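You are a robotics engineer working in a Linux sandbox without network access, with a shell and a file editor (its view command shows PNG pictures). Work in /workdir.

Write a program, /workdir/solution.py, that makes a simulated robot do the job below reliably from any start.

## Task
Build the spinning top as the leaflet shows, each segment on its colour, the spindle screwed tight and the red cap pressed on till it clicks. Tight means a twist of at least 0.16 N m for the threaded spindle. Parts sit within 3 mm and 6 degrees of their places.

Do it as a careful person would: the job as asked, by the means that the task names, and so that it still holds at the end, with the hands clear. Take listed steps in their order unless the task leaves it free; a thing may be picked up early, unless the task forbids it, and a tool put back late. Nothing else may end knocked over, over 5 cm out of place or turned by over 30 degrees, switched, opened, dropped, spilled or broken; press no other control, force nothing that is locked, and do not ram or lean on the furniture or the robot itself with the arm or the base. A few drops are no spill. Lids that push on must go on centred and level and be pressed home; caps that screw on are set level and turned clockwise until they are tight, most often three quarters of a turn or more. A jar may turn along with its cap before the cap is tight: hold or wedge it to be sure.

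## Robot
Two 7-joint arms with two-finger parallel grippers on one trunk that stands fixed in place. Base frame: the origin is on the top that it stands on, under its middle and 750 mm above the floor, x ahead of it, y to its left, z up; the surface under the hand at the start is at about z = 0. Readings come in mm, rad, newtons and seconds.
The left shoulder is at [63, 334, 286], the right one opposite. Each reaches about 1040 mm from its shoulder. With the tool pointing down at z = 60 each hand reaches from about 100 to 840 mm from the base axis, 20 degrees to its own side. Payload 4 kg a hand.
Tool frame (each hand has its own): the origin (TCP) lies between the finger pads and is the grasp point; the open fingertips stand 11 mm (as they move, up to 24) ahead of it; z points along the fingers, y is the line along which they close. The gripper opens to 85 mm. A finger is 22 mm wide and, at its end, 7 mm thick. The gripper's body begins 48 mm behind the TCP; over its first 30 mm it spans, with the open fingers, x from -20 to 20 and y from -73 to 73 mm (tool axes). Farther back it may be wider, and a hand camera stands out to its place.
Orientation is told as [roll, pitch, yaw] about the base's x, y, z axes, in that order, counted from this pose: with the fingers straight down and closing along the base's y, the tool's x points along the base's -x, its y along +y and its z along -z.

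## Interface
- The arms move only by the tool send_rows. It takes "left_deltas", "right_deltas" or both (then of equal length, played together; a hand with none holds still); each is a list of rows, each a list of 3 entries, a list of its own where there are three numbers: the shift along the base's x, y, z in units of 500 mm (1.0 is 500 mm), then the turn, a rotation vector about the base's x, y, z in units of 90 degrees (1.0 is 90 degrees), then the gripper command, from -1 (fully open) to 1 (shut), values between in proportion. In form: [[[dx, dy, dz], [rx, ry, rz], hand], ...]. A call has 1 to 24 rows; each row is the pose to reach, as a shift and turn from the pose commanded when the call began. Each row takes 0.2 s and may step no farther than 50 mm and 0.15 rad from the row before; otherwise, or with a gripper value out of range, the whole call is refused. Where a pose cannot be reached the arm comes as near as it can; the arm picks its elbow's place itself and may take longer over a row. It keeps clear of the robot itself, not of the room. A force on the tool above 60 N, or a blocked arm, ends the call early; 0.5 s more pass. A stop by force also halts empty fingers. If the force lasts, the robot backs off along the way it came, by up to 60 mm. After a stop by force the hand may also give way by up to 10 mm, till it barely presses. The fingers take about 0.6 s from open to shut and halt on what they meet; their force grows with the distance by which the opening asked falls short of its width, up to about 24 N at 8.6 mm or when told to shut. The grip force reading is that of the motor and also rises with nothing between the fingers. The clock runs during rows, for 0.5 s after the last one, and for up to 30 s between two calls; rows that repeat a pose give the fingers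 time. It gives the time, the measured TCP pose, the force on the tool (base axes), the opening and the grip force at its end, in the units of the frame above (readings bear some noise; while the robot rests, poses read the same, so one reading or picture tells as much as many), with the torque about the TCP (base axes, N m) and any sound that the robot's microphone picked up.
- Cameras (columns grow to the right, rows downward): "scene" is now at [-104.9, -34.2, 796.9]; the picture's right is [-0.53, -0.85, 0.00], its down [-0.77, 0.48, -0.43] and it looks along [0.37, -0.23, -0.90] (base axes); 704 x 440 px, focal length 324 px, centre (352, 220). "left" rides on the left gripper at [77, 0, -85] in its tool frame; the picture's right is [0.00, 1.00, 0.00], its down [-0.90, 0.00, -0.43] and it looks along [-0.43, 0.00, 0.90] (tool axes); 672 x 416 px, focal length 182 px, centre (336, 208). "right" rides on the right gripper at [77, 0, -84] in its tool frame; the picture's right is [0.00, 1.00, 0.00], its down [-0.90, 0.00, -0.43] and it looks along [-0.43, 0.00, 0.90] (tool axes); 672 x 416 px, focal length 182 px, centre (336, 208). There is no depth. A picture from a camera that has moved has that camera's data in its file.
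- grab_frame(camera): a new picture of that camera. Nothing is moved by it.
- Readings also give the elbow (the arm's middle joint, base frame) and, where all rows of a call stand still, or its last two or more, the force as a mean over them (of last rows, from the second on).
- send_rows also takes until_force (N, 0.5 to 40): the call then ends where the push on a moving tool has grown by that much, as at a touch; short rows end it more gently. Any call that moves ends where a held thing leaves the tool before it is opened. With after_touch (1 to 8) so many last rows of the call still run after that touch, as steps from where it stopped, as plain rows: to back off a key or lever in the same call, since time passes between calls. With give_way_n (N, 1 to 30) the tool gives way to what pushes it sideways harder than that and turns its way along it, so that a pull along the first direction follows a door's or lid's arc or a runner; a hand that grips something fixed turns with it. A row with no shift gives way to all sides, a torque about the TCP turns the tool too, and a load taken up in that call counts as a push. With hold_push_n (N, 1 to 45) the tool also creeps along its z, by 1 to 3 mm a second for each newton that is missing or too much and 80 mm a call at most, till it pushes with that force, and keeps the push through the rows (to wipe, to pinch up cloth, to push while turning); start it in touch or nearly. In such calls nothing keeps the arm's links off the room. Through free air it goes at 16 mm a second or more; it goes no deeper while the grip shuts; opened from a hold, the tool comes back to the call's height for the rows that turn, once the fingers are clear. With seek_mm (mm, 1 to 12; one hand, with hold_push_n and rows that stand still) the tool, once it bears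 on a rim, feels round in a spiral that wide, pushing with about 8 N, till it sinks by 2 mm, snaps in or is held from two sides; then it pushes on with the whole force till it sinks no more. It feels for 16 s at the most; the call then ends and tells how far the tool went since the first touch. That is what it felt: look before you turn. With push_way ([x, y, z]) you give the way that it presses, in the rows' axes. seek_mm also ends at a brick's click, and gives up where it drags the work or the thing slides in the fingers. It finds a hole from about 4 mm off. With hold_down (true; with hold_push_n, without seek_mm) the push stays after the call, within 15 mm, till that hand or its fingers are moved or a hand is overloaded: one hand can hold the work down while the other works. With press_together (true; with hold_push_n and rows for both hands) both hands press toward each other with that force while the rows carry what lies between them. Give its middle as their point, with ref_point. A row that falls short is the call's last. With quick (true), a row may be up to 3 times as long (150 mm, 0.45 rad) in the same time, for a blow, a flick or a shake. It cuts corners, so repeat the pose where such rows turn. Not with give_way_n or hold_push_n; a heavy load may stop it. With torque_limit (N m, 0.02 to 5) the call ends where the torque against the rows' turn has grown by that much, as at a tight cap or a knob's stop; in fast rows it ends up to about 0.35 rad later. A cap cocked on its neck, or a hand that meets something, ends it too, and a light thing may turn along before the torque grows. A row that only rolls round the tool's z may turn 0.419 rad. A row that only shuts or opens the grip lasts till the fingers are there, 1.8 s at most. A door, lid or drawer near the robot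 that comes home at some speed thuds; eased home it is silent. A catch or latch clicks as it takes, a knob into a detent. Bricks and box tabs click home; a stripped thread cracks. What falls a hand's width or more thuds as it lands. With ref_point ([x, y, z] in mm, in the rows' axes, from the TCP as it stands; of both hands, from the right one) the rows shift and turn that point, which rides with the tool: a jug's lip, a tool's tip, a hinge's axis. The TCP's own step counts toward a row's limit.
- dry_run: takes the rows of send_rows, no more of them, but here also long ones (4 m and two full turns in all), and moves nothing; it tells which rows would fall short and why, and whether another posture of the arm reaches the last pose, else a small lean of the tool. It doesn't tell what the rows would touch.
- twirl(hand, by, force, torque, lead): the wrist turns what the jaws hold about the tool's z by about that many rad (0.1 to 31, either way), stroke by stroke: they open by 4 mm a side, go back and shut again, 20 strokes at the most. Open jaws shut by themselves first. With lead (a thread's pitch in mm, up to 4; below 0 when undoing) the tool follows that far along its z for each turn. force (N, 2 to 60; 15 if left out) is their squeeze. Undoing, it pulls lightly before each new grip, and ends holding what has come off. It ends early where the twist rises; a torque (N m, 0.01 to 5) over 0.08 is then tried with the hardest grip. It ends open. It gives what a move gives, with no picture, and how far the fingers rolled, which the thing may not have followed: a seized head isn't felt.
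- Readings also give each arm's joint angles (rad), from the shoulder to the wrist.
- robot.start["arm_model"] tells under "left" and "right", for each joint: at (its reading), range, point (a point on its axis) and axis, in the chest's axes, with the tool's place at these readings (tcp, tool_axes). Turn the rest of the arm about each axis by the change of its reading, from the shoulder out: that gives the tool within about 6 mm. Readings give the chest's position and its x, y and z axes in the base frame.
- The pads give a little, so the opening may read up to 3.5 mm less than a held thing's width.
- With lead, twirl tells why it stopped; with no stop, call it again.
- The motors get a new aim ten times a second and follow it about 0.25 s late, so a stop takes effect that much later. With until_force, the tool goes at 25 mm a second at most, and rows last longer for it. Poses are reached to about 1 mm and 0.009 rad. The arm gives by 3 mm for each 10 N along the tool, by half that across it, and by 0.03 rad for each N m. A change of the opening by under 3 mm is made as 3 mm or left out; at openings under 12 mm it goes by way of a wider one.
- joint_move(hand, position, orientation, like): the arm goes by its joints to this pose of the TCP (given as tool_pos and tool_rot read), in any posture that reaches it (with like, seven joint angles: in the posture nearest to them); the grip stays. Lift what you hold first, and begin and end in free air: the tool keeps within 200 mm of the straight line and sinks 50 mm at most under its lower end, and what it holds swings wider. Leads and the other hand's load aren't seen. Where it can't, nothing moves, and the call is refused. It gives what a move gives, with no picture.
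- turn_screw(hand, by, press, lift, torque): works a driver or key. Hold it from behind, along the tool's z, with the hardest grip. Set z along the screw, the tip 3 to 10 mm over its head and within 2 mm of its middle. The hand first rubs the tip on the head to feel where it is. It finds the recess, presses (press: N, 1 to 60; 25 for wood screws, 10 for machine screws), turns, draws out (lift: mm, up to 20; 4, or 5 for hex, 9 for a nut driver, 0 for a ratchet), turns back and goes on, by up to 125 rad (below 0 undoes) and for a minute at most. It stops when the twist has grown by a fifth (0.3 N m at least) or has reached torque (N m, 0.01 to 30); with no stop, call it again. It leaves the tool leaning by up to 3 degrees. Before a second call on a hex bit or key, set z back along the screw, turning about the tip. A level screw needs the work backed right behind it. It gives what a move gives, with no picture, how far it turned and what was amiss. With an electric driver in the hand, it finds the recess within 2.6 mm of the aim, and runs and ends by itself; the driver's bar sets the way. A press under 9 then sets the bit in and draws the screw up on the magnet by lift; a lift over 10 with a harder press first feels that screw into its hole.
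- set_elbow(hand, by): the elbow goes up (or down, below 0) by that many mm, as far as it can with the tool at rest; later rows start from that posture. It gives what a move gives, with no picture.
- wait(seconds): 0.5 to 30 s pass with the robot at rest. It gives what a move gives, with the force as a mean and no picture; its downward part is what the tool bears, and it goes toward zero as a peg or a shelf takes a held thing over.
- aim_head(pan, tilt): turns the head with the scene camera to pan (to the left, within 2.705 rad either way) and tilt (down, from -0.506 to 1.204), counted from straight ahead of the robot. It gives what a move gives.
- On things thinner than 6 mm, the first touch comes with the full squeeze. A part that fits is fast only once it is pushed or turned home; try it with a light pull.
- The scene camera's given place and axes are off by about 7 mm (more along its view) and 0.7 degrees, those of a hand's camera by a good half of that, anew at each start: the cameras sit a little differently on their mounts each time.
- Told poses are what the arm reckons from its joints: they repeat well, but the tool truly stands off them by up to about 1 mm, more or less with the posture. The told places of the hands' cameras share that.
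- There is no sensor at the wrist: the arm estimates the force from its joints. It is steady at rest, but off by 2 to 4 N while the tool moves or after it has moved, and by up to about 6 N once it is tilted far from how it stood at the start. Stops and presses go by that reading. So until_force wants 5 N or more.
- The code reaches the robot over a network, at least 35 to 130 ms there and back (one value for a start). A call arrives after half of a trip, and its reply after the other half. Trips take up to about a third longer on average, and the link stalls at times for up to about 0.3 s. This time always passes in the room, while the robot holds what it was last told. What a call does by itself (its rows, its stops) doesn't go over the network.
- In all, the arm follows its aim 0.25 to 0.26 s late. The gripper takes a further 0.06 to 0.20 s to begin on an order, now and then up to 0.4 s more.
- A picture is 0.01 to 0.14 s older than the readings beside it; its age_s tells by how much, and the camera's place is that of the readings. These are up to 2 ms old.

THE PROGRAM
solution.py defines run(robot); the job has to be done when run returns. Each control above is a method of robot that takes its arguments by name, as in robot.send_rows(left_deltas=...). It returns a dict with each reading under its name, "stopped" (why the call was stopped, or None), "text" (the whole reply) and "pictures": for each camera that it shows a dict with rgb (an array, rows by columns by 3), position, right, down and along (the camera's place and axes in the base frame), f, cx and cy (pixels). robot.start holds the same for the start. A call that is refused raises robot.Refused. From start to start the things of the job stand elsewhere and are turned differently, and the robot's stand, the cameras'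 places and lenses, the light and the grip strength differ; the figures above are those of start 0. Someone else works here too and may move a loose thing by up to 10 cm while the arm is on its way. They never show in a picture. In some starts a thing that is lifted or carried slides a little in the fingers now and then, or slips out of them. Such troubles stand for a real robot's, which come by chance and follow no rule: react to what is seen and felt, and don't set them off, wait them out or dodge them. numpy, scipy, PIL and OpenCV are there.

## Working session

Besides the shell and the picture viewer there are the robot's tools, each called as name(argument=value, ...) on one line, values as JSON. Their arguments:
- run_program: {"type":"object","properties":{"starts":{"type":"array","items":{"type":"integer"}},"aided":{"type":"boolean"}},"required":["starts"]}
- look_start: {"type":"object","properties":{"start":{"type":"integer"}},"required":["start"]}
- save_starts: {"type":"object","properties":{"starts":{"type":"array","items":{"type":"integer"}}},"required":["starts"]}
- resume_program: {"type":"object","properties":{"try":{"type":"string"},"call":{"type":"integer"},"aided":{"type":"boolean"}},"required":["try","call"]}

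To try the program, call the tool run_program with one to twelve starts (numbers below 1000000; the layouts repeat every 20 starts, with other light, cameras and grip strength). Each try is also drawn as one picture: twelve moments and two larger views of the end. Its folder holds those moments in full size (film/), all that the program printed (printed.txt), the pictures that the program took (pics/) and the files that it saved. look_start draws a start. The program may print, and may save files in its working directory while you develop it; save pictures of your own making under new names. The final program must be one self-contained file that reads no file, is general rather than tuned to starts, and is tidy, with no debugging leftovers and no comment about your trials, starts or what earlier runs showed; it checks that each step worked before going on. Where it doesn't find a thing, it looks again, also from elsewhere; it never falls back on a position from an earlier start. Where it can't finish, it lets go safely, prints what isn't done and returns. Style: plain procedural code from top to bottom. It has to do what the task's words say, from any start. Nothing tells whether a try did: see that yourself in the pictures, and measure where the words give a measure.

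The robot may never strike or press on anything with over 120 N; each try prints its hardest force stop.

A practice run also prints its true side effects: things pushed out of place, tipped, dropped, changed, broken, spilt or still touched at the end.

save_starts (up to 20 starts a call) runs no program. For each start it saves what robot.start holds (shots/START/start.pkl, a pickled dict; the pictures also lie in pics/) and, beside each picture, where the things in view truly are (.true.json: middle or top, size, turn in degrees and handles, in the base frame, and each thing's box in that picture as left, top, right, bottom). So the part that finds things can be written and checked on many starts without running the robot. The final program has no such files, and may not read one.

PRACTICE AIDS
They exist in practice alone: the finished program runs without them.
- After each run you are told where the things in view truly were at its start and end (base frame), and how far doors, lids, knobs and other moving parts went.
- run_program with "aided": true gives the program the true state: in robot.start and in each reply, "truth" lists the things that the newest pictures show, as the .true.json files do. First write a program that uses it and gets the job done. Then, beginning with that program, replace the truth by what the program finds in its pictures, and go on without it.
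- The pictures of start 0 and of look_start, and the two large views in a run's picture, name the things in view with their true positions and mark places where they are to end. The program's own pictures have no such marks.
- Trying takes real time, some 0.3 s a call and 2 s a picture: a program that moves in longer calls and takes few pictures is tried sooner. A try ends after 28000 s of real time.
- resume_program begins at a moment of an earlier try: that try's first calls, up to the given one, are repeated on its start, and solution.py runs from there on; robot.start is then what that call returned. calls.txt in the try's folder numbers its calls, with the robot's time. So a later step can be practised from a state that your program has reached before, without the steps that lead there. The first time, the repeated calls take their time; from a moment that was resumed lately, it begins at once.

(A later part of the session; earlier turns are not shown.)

```bash
cd /workdir; ls; wc -l src/* dev/*; cat src/a_geometry.py
```

```text
dev
pics
runs
shots
solution.py
src
start0
tmp
  168 src/a_geometry.py
  389 src/b_vision.py
  302 src/c_plan.py
  125 src/d_motion.py
   34 dev/base.py
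   28 dev/colstat.py
   25 dev/ex1.py
   24 dev/ex2.py
   35 dev/ex3.py
   20 dev/ex4.py
   34 dev/fit0.py
   41 dev/fitbody.py
   64 dev/fitparts.py
   23 dev/kin.py
   17 dev/meas.py
   13 dev/ortho.py
   21 dev/t_coarse.py
   44 dev/t_plan.py
   15 dev/vw.py
 1422 total
"""Builds the spinning top: ballast, three segments, lid, spindle, sleeve, cap.

Lengths are in mm, angles in rad. A frame is a 4 x 4 matrix in the base frame.
A part's own frame has its origin in the middle of its underside (under the
knob for a segment) and z along its axis.
"""
import cv2
import numpy as np
from scipy.spatial.transform import Rotation

PI = np.pi
HANDS = ("left", "right")
SIDE = {"left": 1.0, "right": -1.0}
FINGERS_DOWN = np.diag([-1.0, 1.0, -1.0])
UP = np.array([0.0, 0.0, 1.0])

SEGMENTS = ("red", "yellow", "blue")
ORDER = ("ballast",) + SEGMENTS + ("lid", "spindle", "sleeve", "cap")

# The body: its colour patches, counted anticlockwise from the red one, and its rim.
FLOOR_Z, RIM_Z, RIM_RADIUS, POST_Z = 64.3, 74.3, 51.85, 116.0
PATCH = np.array([[45.7, 0], [30.9, 21.65], [22.5, 16.9], [30.4, 0], [22.5, -16.9], [30.9, -21.65]])
SEGMENT_SEAT = 25.8
LEAFLET_WIDTH, LEAFLET_DEPTH, LEAFLET_HEIGHT = 420.0, 193.0, 265.0

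# What the program knows: the robot, its last reading and all that it has seen.
job = {}


# ---------------------------------------------------------------- geometry

def wrap(angle):
    return (angle + PI) % (2 * PI) - PI


def turn_z(angle):
    c, s = np.cos(angle), np.sin(angle)
    return np.array([[c, -s, 0], [s, c, 0], [0, 0, 1.0]])


def turn_y(angle):
    c, s = np.cos(angle), np.sin(angle)
    return np.array([[c, 0, s], [0, 1.0, 0], [-s, 0, c]])


def turn_by(vector):
    return cv2.Rodrigues(np.asarray(vector, float))[0]


def frame(position=(0, 0, 0), axes=np.eye(3)):
    result = np.eye(4)
    result[:3, :3], result[:3, 3] = axes, position
    return result


def apply(transform, points):
    return np.asarray(points, float) @ transform[:3, :3].T + transform[:3, 3]


def nudge(transform, change):
    """Shifts a frame by change[:3] and turns it about its origin by change[3:]."""
    return frame(transform[:3, 3] + change[:3], turn_by(change[3:6]) @ transform[:3, :3])


def bearing(vector):
    return np.arctan2(vector[1], vector[0])


def lean_of(transform):
    """Angle between a frame's z and the vertical."""
    return np.arccos(np.clip(transform[2, 2], -1, 1))


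def ring(radius, z, corners=36):
    angle = np.arange(corners) * 2 * PI / corners
    return np.stack([radius * np.cos(angle), radius * np.sin(angle), np.full(corners, float(z))], 1)


def lathe(*profile, corners=36):
    return np.vstack([ring(radius, z, corners) for radius, z in profile])


def prism(outline, bottom, top):
    return np.vstack([np.c_[outline, np.full(len(outline), float(z))] for z in (bottom, top)])


def box(xs, ys, zs):
    return np.array([[x, y, z] for x in xs for y in ys for z in zs], float)


def distance_to_line(points, a, b):
    along = np.clip((points - a) @ (b - a) / max((b - a) @ (b - a), 1e-9), 0, 1)
    return np.linalg.norm(points - a - along[..., None] * (b - a), axis=-1)


# Each part as a list of convex pieces.
SEGMENT_OUTLINE = np.array([[23.85, 0], [0, 41.2], [-14.55, 16], [-14.55, -16], [0, -41.2]])
SHAPE = {colour: [prism(SEGMENT_OUTLINE, 1, 7.5), lathe((6, 7.5), (6, 20))] for colour in SEGMENTS}
SHAPE["ballast"] = [lathe((21, 0), (21.9, 1), (21.9, 5), (21, 6)), lathe((9, 6), (9, 25), (8.2, 26))]
SHAPE["lid"] = [lathe((57, 0), (57, 20), corners=6), lathe((14.2, 20), (14.2, 36), corners=6)]
SHAPE["spindle"] = [lathe((13.1, 0), (13.1, 15)), lathe((4.6, 15), (4.6, 64), (2.8, 66))]
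SHAPE["sleeve"] = [lathe((10.3, 0), (11, 0.7), (11, 37.3), (10.3, 38))]
SHAPE["cap"] = [lathe((12, 0), (13, 1), (13, 14), (5.5, 21))]
COLOUR = dict({colour: colour for colour in SEGMENTS},
              ballast="grey", lid="white", spindle="green", sleeve="orange", cap="red")

# The leans at which each part can rest on the table.
RESTS = {name: (0.0,) for name in ORDER}
RESTS.update(spindle=(np.radians(100), 0.0), sleeve=(0.0, PI / 2), cap=(0.0, PI / 2))


def resting(name, x, y, yaw, lean):
    """The frame of a part that rests on the table with its origin over x, y."""
    axes = turn_z(yaw) @ turn_y(lean)
    lowest = (np.vstack(SHAPE[name]) @ axes[2]).min() if lean else 0.0
    return frame((x, y, -lowest), axes)


def middle_of(name, place):
    return apply(place, (0, 0, np.vstack(SHAPE[name])[:, 2].max() / 2))


def fingertip(opening):
    """How far the fingertips stand ahead of the tool's origin."""
    return np.sqrt(57.5 ** 2 - (opening / 2 - 5.6) ** 2) - 33.0


def tool_frame(hand):
    reading = job["reading"]
    axes = Rotation.from_euler("xyz", reading[hand + "_tool_rot"]).as_matrix() @ FINGERS_DOWN
    return frame(reading[hand + "_tool_pos"], axes)


def arm_points(hand):
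    """A point on each joint's axis, as the arm stands now."""
    model, reading = job["arm model"][hand], job["reading"]
    link, points = frame(reading["chest position"], np.array(reading["chest axes"]).T), []
    for point, axis, at, angle in zip(model["point"], model["axis"], model["at"],
                                      reading[hand + "_joint angles"]):
        points.append(apply(link, point))
        turn = turn_by(np.array(axis) * (angle - at))
        link = link @ frame(point - turn @ point, turn)
    return np.array(points)


def arm_capsules(hand):
    """The arm's base, links and hand as (end, end, radius)."""
    joints, tool = arm_points(hand), tool_frame(hand)
    return [(joints[0] * (1, 1, 0), joints[0], 50), (joints[0], joints[1], 62), (joints[1], joints[3], 68),
            (joints[3], joints[5], 60), (joints[5], apply(tool, (0, 0, -80)), 58),
            (apply(tool, (0, -50, -50)), apply(tool, (0, 50, -50)), 45),
            (apply(tool, (70, 0, -95)), apply(tool, (50, 0, -175)), 45)]


MAST = [(np.array([0.0, 0, 0]), np.array([0.0, 0, 35]), 52), (np.array([38.0, 0, 75]), np.array([-40.0, 0, 90]), 38),
        (np.array([-15.0, 0, 90]), np.array([-100.0, 0, 600]), 32)]


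def leaflet_corners(place):
    """Foot, foot, top, top of the leaflet's face; place is x, y and yaw of its middle."""
    x, y = LEAFLET_DEPTH / 2, LEAFLET_WIDTH / 2
    corners = [[-x, -y, 0], [-x, y, 0], [x, y, LEAFLET_HEIGHT], [x, -y, LEAFLET_HEIGHT]]
    return apply(frame((place[0], place[1], 0), turn_z(place[2])), corners)


def patch_points(index):
    return np.c_[PATCH, np.full(len(PATCH), FLOOR_Z)] @ turn_z(index * 2 * PI / 3).T
```

```bash
cd /workdir; cat src/b_vision.py
```

```text
# ---------------------------------------------------------------- pictures

# Hue ranges in the plane of log(R/G), log(B/G), with the mat's colour at the origin.
HUES = {"red": (-11, 22), "orange": (-48, -11), "yellow": (-95, -48), "green": (-155, -110), "blue": (85, 150)}
# Weights of R, G and B under which a thing is brighter than what lies round it.
CONTRAST = {"red": (0.3, -1, 0), "orange": (0.3, 0, -1), "yellow": (0.3, 0, -1), "blue": (-1, 0, 0.3),
            "green": (-0.7, 0.4, -0.7), "grey": (0.8, -1.6, 1.0), "white": (0.6, 0, 0.4)}


def view_of(picture, camera):
    """A picture with its camera's frame and the robot's pose at that moment."""
    told = frame(picture["position"], np.stack([picture[k] for k in ("right", "down", "along")], 1))
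    view = {"rgb": picture["rgb"].astype(np.float32), "told": told, "f": picture["f"], "camera": camera,
            "centre": np.array([picture["cx"], picture["cy"]]) - 0.5,
            "arms": [c for hand in HANDS if hand != camera for c in arm_capsules(hand)], "fingers": []}
    if camera in HANDS:
        view["tool"] = tool_frame(camera)
        view["arms"] += arm_capsules(camera)[:2]
        half = job["reading"][camera + "_grip_width"] / 2
        tip = fingertip(2 * half)
        for s in (-1, 1):
            pad = box((-11, 11), (s * half, s * (half + 8)), (tip - 38, tip))
            link = box((-14, 14), (s * (half + 4), s * (half + 24)), (tip - 60, tip - 36))
            root = box((-20, 20), (s * 8, s * 73), (-78, -70))
            view["fingers"] += [pad, np.vstack([link, box((-8, 8), (s * (half + 10),), (tip - 12,))]),
                                np.vstack([link, root])]
        view["fingers"] = [apply(view["tool"], p) for p in view["fingers"] + [lathe((38, -48), (38, -78))]]
    return mounted(view, job["mount"][camera])


def mounted(view, mount):
    """The view with its camera's mounting error put right."""
    return dict(view, eye=view["told"] @ frame(mount[:3], turn_by(mount[3:6])))


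def project(view, points):
    local = (np.asarray(points, float) - view["eye"][:3, 3]) @ view["eye"][:3, :3]
    return view["centre"] + view["f"] * local[..., :2] / np.maximum(local[..., 2:], 5.0)


def on_plane(view, pixels, z):
    """Where the pixels' rays meet the level plane at z; far away for rays that do not."""
    flat = (np.asarray(pixels, float) - view["centre"]) / view["f"]
    rays = np.concatenate([flat, np.ones_like(flat[..., :1])], -1) @ view["eye"][:3, :3].T
    eye = view["eye"][:3, 3]
    return eye + rays * (z - eye[2]) / np.minimum(rays[..., 2:], -1e-3)


def sample(image, pixels, blend=cv2.INTER_LINEAR):
    pixels = pixels.astype(np.float32)
    return cv2.remap(image, pixels[..., 0], pixels[..., 1], blend, borderMode=cv2.BORDER_CONSTANT)


def paint(view, pieces, size=None, corner=(0, 0)):
    """A mask of convex pieces, of the whole picture or of a window."""
    mask = np.zeros(size or view["rgb"].shape[:2], np.uint8)
    for piece in pieces:
        pixels = np.clip(project(view, piece) - corner, -20000, 20000)
        cv2.fillConvexPoly(mask, cv2.convexHull(np.round(pixels * 8).astype(np.int32)), 1, shift=3)
    return mask


def capsule_points(view, capsule):
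    """Points on the part of a capsule that lies before the camera."""
    a, b, radius = capsule
    eye = view["eye"]
    ball = np.vstack([ring(radius, 0, 12), ring(radius, 0, 12)[:, ::-1], ring(radius, 0, 12)[:, (0, 2, 1)]])
    points = (np.linspace(a, b, 8)[:, None] + ball).reshape(-1, 3)
    return points[(points - eye[:3, 3]) @ eye[:3, 2] > 20]


def colours(view):
    """Masks of the colours in a view, all judged against the mat's own colour."""
    if "colours" in view:
        return view["colours"]
    logs = np.log(cv2.GaussianBlur(view["rgb"], (0, 0), 0.8) + 6)
    rows, columns = np.mgrid[:logs.shape[0]:4, :logs.shape[1]:4]
    spots, some = on_plane(view, np.stack([columns, rows], -1), 0.0), logs[::4, ::4]
    some = some[(np.hypot(spots[..., 0] - 250, spots[..., 1]) < 750) & (some[..., 1] > np.log(45))]
    tint = some[:, (0, 2)] - some[:, 1:2]
    greenness = -tint.sum(1)
    centre = np.median(tint[abs(greenness - np.percentile(greenness, 85)) < 0.03], axis=0)
    for _ in range(3):
        mat = np.linalg.norm(tint - centre, axis=1) < 0.06
        centre = np.median(tint[mat], axis=0)
    light = logs.mean(-1) - np.median(some[mat].mean(1))
    a, b = logs[..., 0] - logs[..., 1] - centre[0], logs[..., 2] - logs[..., 1] - centre[1]
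    hue, strength = np.degrees(np.arctan2(b, a)), np.hypot(a, b)
    masks = {name: (hue > low) & (hue <= high) & (light > -1.7) & (strength > (0.22 if name == "green" else 0.36))
             for name, (low, high) in HUES.items()}
    a, b = cv2.GaussianBlur(a, (0, 0), 0.8), cv2.GaussianBlur(b, (0, 0), 0.8)
    plain = (a > -0.03) & (b > 0) & (a + b > 0.125) & (np.hypot(a, b) < 0.36)
    masks["strength"] = strength
    coloured = cv2.dilate(np.uint8(np.any([masks[name] for name in HUES], axis=0)), np.ones((9, 9), np.uint8))
    masks["grey"] = plain & (light > -1.2) & (coloured == 0)
    masks["mat"] = (np.hypot(a, b) < 0.085) & (light > -0.9)
    weight = cv2.GaussianBlur(masks["mat"].astype(np.float32), (0, 0), 20) + 1e-3
    masks["light"] = light - cv2.GaussianBlur(light * masks["mat"], (0, 0), 20) / weight
    masks["white"] = (a + b > 0.09) & (np.hypot(a, b) < 0.36) & (masks["light"] > 0.2)
    view["colours"] = masks
    return masks


def blobs(mask, least=6):
    """The pixels (column, row) of each patch of a mask."""
    mask = cv2.morphologyEx(mask.astype(np.uint8), cv2.MORPH_CLOSE, np.ones((3, 3), np.uint8))
    count, labels, stats, _ = cv2.connectedComponentsWithStats(mask)
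    found = []
    for label in range(1, count):
        left, top, width, height, area = stats[label]
        if area >= least:
            found.append(np.argwhere(labels[top:top + height, left:left + width] == label)[:, ::-1] + (left, top))
    return found


def hidden(view, with_body=True):
    """A mask of what the robot, the leaflet and the stand cover."""
    pieces = [capsule_points(view, capsule) for capsule in view["arms"] + MAST]
    pieces = [piece for piece in pieces if len(piece) > 2] + view["fingers"]
    if "leaflet" in job:
        pieces.append(leaflet_corners(job["leaflet"]))
    if with_body and view["camera"] in job["body"]:
        stand = [box((-58, 58), (-58, 58), (0, 8)), lathe((55, 8), (58, 90), corners=6), lathe((14, 90), (14, job["top"]))]
        pieces += [apply(job["body"][view["camera"]], piece) for piece in stand]
    return paint(view, pieces) > 0


# ---------------------------------------------------------------- finding things

def find_mat(view):
    """The mat's extent: least x, greatest x, least y, greatest y."""
    xs, ys = np.arange(-400.0, 1000, 10), np.arange(-1100.0, 1100, 10)
    grid = np.stack(np.meshgrid(xs, ys, [0.0], indexing="ij"), -1)[:, :, 0]
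    mat = sample(colours(view)["mat"].astype(np.uint8), project(view, grid), cv2.INTER_NEAREST)
    cells = max(blobs(cv2.morphologyEx(mat, cv2.MORPH_OPEN, np.ones((3, 3), np.uint8))), key=len)
    return np.r_[np.percentile(xs[cells[:, 1]], (0.3, 99.7)), np.percentile(ys[cells[:, 0]], (0.3, 99.7))]


def find_leaflet(view):
    """x, y and yaw of the leaflet: its face is bright and plain within its outline."""
    masks = colours(view)
    seen = ~paint(view, [p for p in (capsule_points(view, c) for c in view["arms"]) if len(p) > 2]).astype(bool)
    paper = np.clip(masks["light"], -0.3, 0.4) + 0.4 * masks["grey"] - 0.2 * masks["mat"]
    layers = np.dstack([paper * seen, seen]).astype(np.float32)
    corners = leaflet_corners((0, 0, 0))
    inside, outside = [], []
    for i, count in enumerate((16, 12, 8, 12)):
        a, b = corners[i], corners[(i + 1) % 4]
        inward = corners[(i + 2) % 4] - b
        inward /= np.linalg.norm(inward)
        edge = a + np.linspace(0.04, 0.96, count)[:, None] * (b - a)
        inside.append(edge + 5 * inward)
        outside.append(edge - 7 * inward)
    rims = np.vstack(inside + outside)
    best = np.array([520.0, 0.0, 0.0])
    for spans, steps in (((260, 480, 0.6), (8, 12, 0.05)), ((10, 14, 0.06), (2, 2, 0.01))):
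        xs, ys, yaws = [c + np.arange(-s, s + d / 2, d) for c, s, d in zip(best, spans, steps)]
        shifts = np.stack(np.meshgrid(xs, ys, [0.0]), -1).reshape(-1, 3)
        top = -np.inf
        for yaw in yaws:
            values = sample(layers, project(view, shifts[:, None] + rims @ turn_z(yaw).T))
            within, without = np.split(values, 2, axis=1)
            score = ((within[..., 0] - without[..., 0]) * within[..., 1] * without[..., 1]).mean(1)
            if score.max() > top:
                top, best = score.max(), np.r_[shifts[score.argmax(), :2], yaw]
    return best if top > 0.15 else None


def find_body(view):
    """The body's frame from its three colour patches; its x points to the red one."""
    free = ~hidden(view, with_body=False)
    spots = [[on_plane(view, blob.mean(0), FLOOR_Z) for blob in blobs(colours(view)[colour] & free)]
             for colour in SEGMENTS]
    best, least = None, 9.0
    for trio in ((r, y, b) for r in spots[0] for y in spots[1] if np.linalg.norm(r - y) < 80 for b in spots[2]):
        centre = np.mean(trio, axis=0)
        spokes = np.array([turn_z(-i * 2 * PI / 3) @ (spot - centre) for i, spot in enumerate(trio)])
        yaw = bearing(spokes.mean(0))
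        misfit = np.linalg.norm(spokes - turn_z(yaw) @ (33.0, 0, 0), axis=1).max()
        if misfit < least:
            best, least = frame(centre * (1, 1, 0), turn_z(yaw)), misfit
    return best


def coloured_pieces(name):
    """The pieces of a part that show its colour."""
    return [ring(14.2, 36, 6)] if name == "lid" else SHAPE[name]


def match_blob(view, name, blob, covered):
    """The resting frame of a part whose outline covers a blob best, and the share of overlap."""
    pieces, centre = coloured_pieces(name), blob.mean(0)
    spot = on_plane(view, centre, np.vstack(pieces)[:, 2].mean())
    reach = int(np.abs(project(view, spot + box((-50, 50), (-50, 50), (-20, 50))) - centre).max().clip(0, 200)) + 4
    corner, size = np.round(centre).astype(int) - reach, (2 * reach, 2 * reach)
    window = cv2.warpAffine(np.uint8(~covered), np.float32([[1, 0, -corner[0]], [0, 1, -corner[1]]]), size)
    shown = np.zeros(size, np.uint8)
    if name in ("ballast", "lid", "sleeve", "cap"):
        cv2.fillConvexPoly(shown, cv2.convexHull((blob - corner).astype(np.int32)), 1)
    else:
        within = blob[(np.abs(blob - corner - reach + 0.5) < reach).all(1)] - corner
        shown[within[:, 1], within[:, 0]] = 1
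    shown &= window
    if not shown.any():
        return 0.0, None
    centre = np.argwhere(shown).mean(0)[::-1] + corner

    def overlap(yaw, lean):
        place = resting(name, 0, 0, yaw, lean)
        height = apply(place, np.vstack(pieces)).mean(0)
        place[:2, 3] = (on_plane(view, centre, height[2]) - height)[:2]
        for _ in range(3):
            drawn = paint(view, [apply(place, piece) for piece in pieces], size, corner)
            moments = cv2.moments(drawn & window, True)
            if not moments["m00"]:
                return 0.0, yaw, lean, place
            at = np.array([moments["m10"], moments["m01"]]) / moments["m00"] + corner
            place[:2, 3] += (on_plane(view, centre, height[2]) - on_plane(view, at, height[2]))[:2]
        share = (drawn & shown).sum() / ((drawn & window) | shown).sum() - 0.1 * (lean != RESTS[name][0])
        return share * min(1.0, 0.4 + 0.8 * moments["m00"] / drawn.sum()), yaw, lean, place

    tries = []
    for lean in RESTS[name]:
        span = PI / 3 if name == "lid" else 2 * PI if lean or name in SEGMENTS else 0.1
        tries += [overlap(yaw, lean) for yaw in np.arange(0, span, 0.2)]
    _, yaw, lean, _ = max(tries, key=lambda t: t[0])
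    share, _, _, place = max((overlap(yaw + d, lean) for d in (0, -0.05, 0.05, -0.1, 0.1)), key=lambda t: t[0])
    return share, place


def find_part(view, name, near=None, within=150.0):
    """Where a loose part may rest on the mat, as (share of overlap, frame), the best first."""
    if "hidden" not in view:
        view["hidden"] = hidden(view)
    masks, covered = colours(view), view["hidden"]
    mask = masks[COLOUR[name]]
    if name in ("sleeve", "cap"):
        mask = masks["red"] | masks["orange"]
    pieces, found = coloured_pieces(name), []
    low_x, high_x, low_y, high_y = job["mat"]
    for blob in blobs(mask & ~covered):
        if COLOUR[name] in HUES:
            strength = masks["strength"][blob[:, 1], blob[:, 0]]
            blob = blob[strength > 0.45 * np.percentile(strength, 80)]
        spot = on_plane(view, blob.mean(0), np.vstack(pieces)[:, 2].mean())
        if not (low_x < spot[0] < high_x and low_y < spot[1] < high_y):
            continue
        if near is not None and np.linalg.norm((spot - near)[:2]) > within:
            continue
        area = paint(view, [apply(resting(name, spot[0], spot[1], 0, RESTS[name][0]), p) for p in pieces]).sum()
        if area < 20 or not 0.25 < len(blob) / area < 2.2 or masks[COLOUR[name]][blob[:, 1], blob[:, 0]].mean() < 0.4:
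            continue
        share, place = match_blob(view, name, blob, covered)
        if name == "ballast":
            share *= 1 - 0.5 * masks["white"][blob[:, 1], blob[:, 0]].mean()
        if share > 0.35:
            found.append((share, place))
    return sorted(found, key=lambda f: -f[0])


# ---------------------------------------------------------------- fitting outlines

def edge_samples(view, features):
    """Points along the visible outlines of features, each (points, colour weights, kind).

    A "solid" hides the outlines of the other solids and is brighter than its ground, a "face" is
    brighter than its ground, a "patch" too but need not be convex, and a "line" is a thin bright one.
    """
    pixels = [project(view, points).astype(np.float32) for points, _, _ in features]
    loops = [np.arange(len(p)) if f[2] == "patch" else cv2.convexHull(p, returnPoints=False)[:, 0]
             for p, f in zip(pixels, features)]
    if "screen" not in view:
        view["screen"] = cv2.dilate(paint(view, view["fingers"]), np.ones((5, 5), np.uint8))
    samples, first = [], np.cumsum([0] + [len(p) for p in pixels])
    for k, (loop, (_, weights, kind)) in enumerate(zip(loops, features)):
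        corners = pixels[k][loop]
        sides = np.roll(corners, -1, 0) - corners
        lengths = np.linalg.norm(sides, axis=1) + 1e-9
        ends = np.r_[0, np.cumsum(lengths)]
        run = np.arange(0, min(ends[-1], 2000), 1.5)
        i = np.searchsorted(ends, run, side="right") - 1
        share = (run - ends[i]) / lengths[i]
        spots = corners[i] + share[:, None] * sides[i]
        normals = sides[i, ::-1] * (1, -1) / lengths[i, None] * np.sign(cv2.contourArea(corners, True))
        keep = (lengths[i] < 8) | (np.minimum(share, 1 - share) * lengths[i] > 2)
        keep &= sample(1 - view["screen"], spots[None], cv2.INTER_NEAREST)[0] > 0
        for j, other in enumerate(features):
            if j != k and kind == other[2] == "solid":
                keep &= np.array([cv2.pointPolygonTest(pixels[j][loops[j]], (float(u), float(v)), True) < -1.5
                                  for u, v in spots])
        if keep.any():
            samples.append((first[k] + loop[i][keep], first[k] + np.roll(loop, -1)[i][keep], share[keep],
                            spots[keep], normals[keep], weights, kind))
    return samples


def seek_edges(view, spots, normals, weights, kind, reach):
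    """The nearest strong edge across each spot: how far off it is, and whether there is one."""
    steps = np.arange(-reach - 1.5, reach + 1.51, 0.25)
    across = spots[:, None] + steps[:, None] * normals[:, None]
    tangent = (normals[:, ::-1] * (1, -1))[:, None]
    profile = sum(sample(view["rgb"], across + k * tangent, cv2.INTER_CUBIC) for k in (-0.8, 0, 0.8)) @ weights / 3
    if kind == "line":
        response = profile[:, 6:-6] - (profile[:, :-12] + profile[:, 12:]) / 2
    else:
        response = profile[:, 3:-9] - profile[:, 9:-3]
    peak, rows = response.argmax(1), np.arange(len(spots))
    inner = np.clip(peak, 1, response.shape[1] - 2)
    before, top, after = (response[rows, inner + d] for d in (-1, 0, 1))
    offset = steps[6 + inner] + 0.125 * np.clip((before - after) / np.minimum(before - 2 * top + after, -1e-6), -2, 2)
    return offset, (peak == inner) & (top > max(3.5, 0.25 * np.percentile(top, 75)))


def fit(model, spread, reaches=(5, 3, 2, 1.5, 1.5)):
    """Finds the change of a model's numbers that lays its outlines on the edges in its views.

    model(change) gives a list of (view, features); spread is how far each number is thought to be
    off, 0 holding it. Returns the change and the share of the outlines that lies on an edge.
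    """
    spread = np.asarray(spread, float)
    free, change = np.flatnonzero(spread), np.zeros(len(spread))

    def pixels(numbers):
        return np.vstack([project(view, points) for view, features in model(numbers) for points, _, _ in features])

    for reach in reaches:
        parts, start, total = [], 0, 0
        for view, features in model(change):
            for a, b, share, spots, normals, weights, kind in edge_samples(view, features):
                offset, good = seek_edges(view, spots, normals, np.array(weights, np.float32), kind, reach)
                parts.append([v[good] for v in (start + a, start + b, share, spots + offset[:, None] * normals, normals)])
                total += len(good)
            start += sum(len(points) for points, _, _ in features)
        if sum(len(part[0]) for part in parts) < 12:
            return change, 0.0
        a, b, share, edges, normals = (np.concatenate(v) for v in zip(*parts))

        def misses(numbers):
            at = pixels(numbers)
            return ((at[a] + share[:, None] * (at[b] - at[a]) - edges) * normals).sum(1)

        miss = misses(change)
        slopes = np.stack([(misses(change + np.eye(len(spread))[k] * spread * 0.01) - miss) / 0.01 for k in free], 1)
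        step = np.zeros(len(free))
        for scale in (reach, reach / 2, reach / 3, reach / 4, reach / 4):
            weight = 1 / (1 + ((miss + slopes @ step) / scale) ** 2) ** 2
            step = -np.linalg.solve((slopes.T * weight) @ slopes + np.eye(len(free)),
                                    (slopes.T * weight) @ miss + change[free] / spread[free])
        change[free] += step * spread[free]
    return change, (np.abs(misses(change)) < 0.8).sum() / total


def part_features(name, place):
    """The outlines that show where a part is."""
    weights = CONTRAST[COLOUR[name]]
    if name == "lid":
        features = [(ring(14.2, 36, 6), weights, "face"), (ring(5.3, 36), (-0.4, -0.3, -0.3), "face")]
    elif name == "ballast":
        features = [(ring(21.7, 5.8), weights, "solid"), (SHAPE[name][1], weights, "solid"),
                    (ring(4.9, 25.7), (-0.4, -0.3, -0.3), "face")]
    else:
        features = [(piece, weights, "solid") for piece in SHAPE[name]]
    return [(apply(place, points), weights, kind) for points, weights, kind in features]


def fit_part(views, name, place, spread, reaches=(5, 3, 2, 1.5, 1.5)):
    """Refines a part's frame; spread is for its shift and turn along the base's axes."""
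    change, quality = fit(lambda c: [(view, part_features(name, nudge(place, c))) for view in views], spread, reaches)
    return nudge(place, change), quality


def body_features(body, bare=SEGMENTS):
    """The body's rim and those of its patches that are still bare."""
    features = [(apply(body, ring(RIM_RADIUS, RIM_Z, 6)), (0.5, 0, 0.5), "line")]
    weights = {"red": (1, -1, 0), "yellow": (0.5, 0.5, -1), "blue": (-1, 0, 1)}
    return features + [(apply(body, patch_points(i)), weights[colour], "patch")
                       for i, colour in enumerate(SEGMENTS) if colour in bare]


def fit_mount(views, body):
    """A hand camera's mounting error and the body's frame, from views of the body from several sides."""
    def model(change):
        features = body_features(nudge(body, change[6:]))
        return [(mounted(view, change[:6]), features) for view in views]

    change, quality = fit(model, (4, 4, 4, 0.01, 0.01, 0.01, 10, 10, 0.4, 0, 0, 0.1), (8, 5, 3, 2, 1.5, 1.5))
    return change[:6], nudge(body, change[6:]), quality
```

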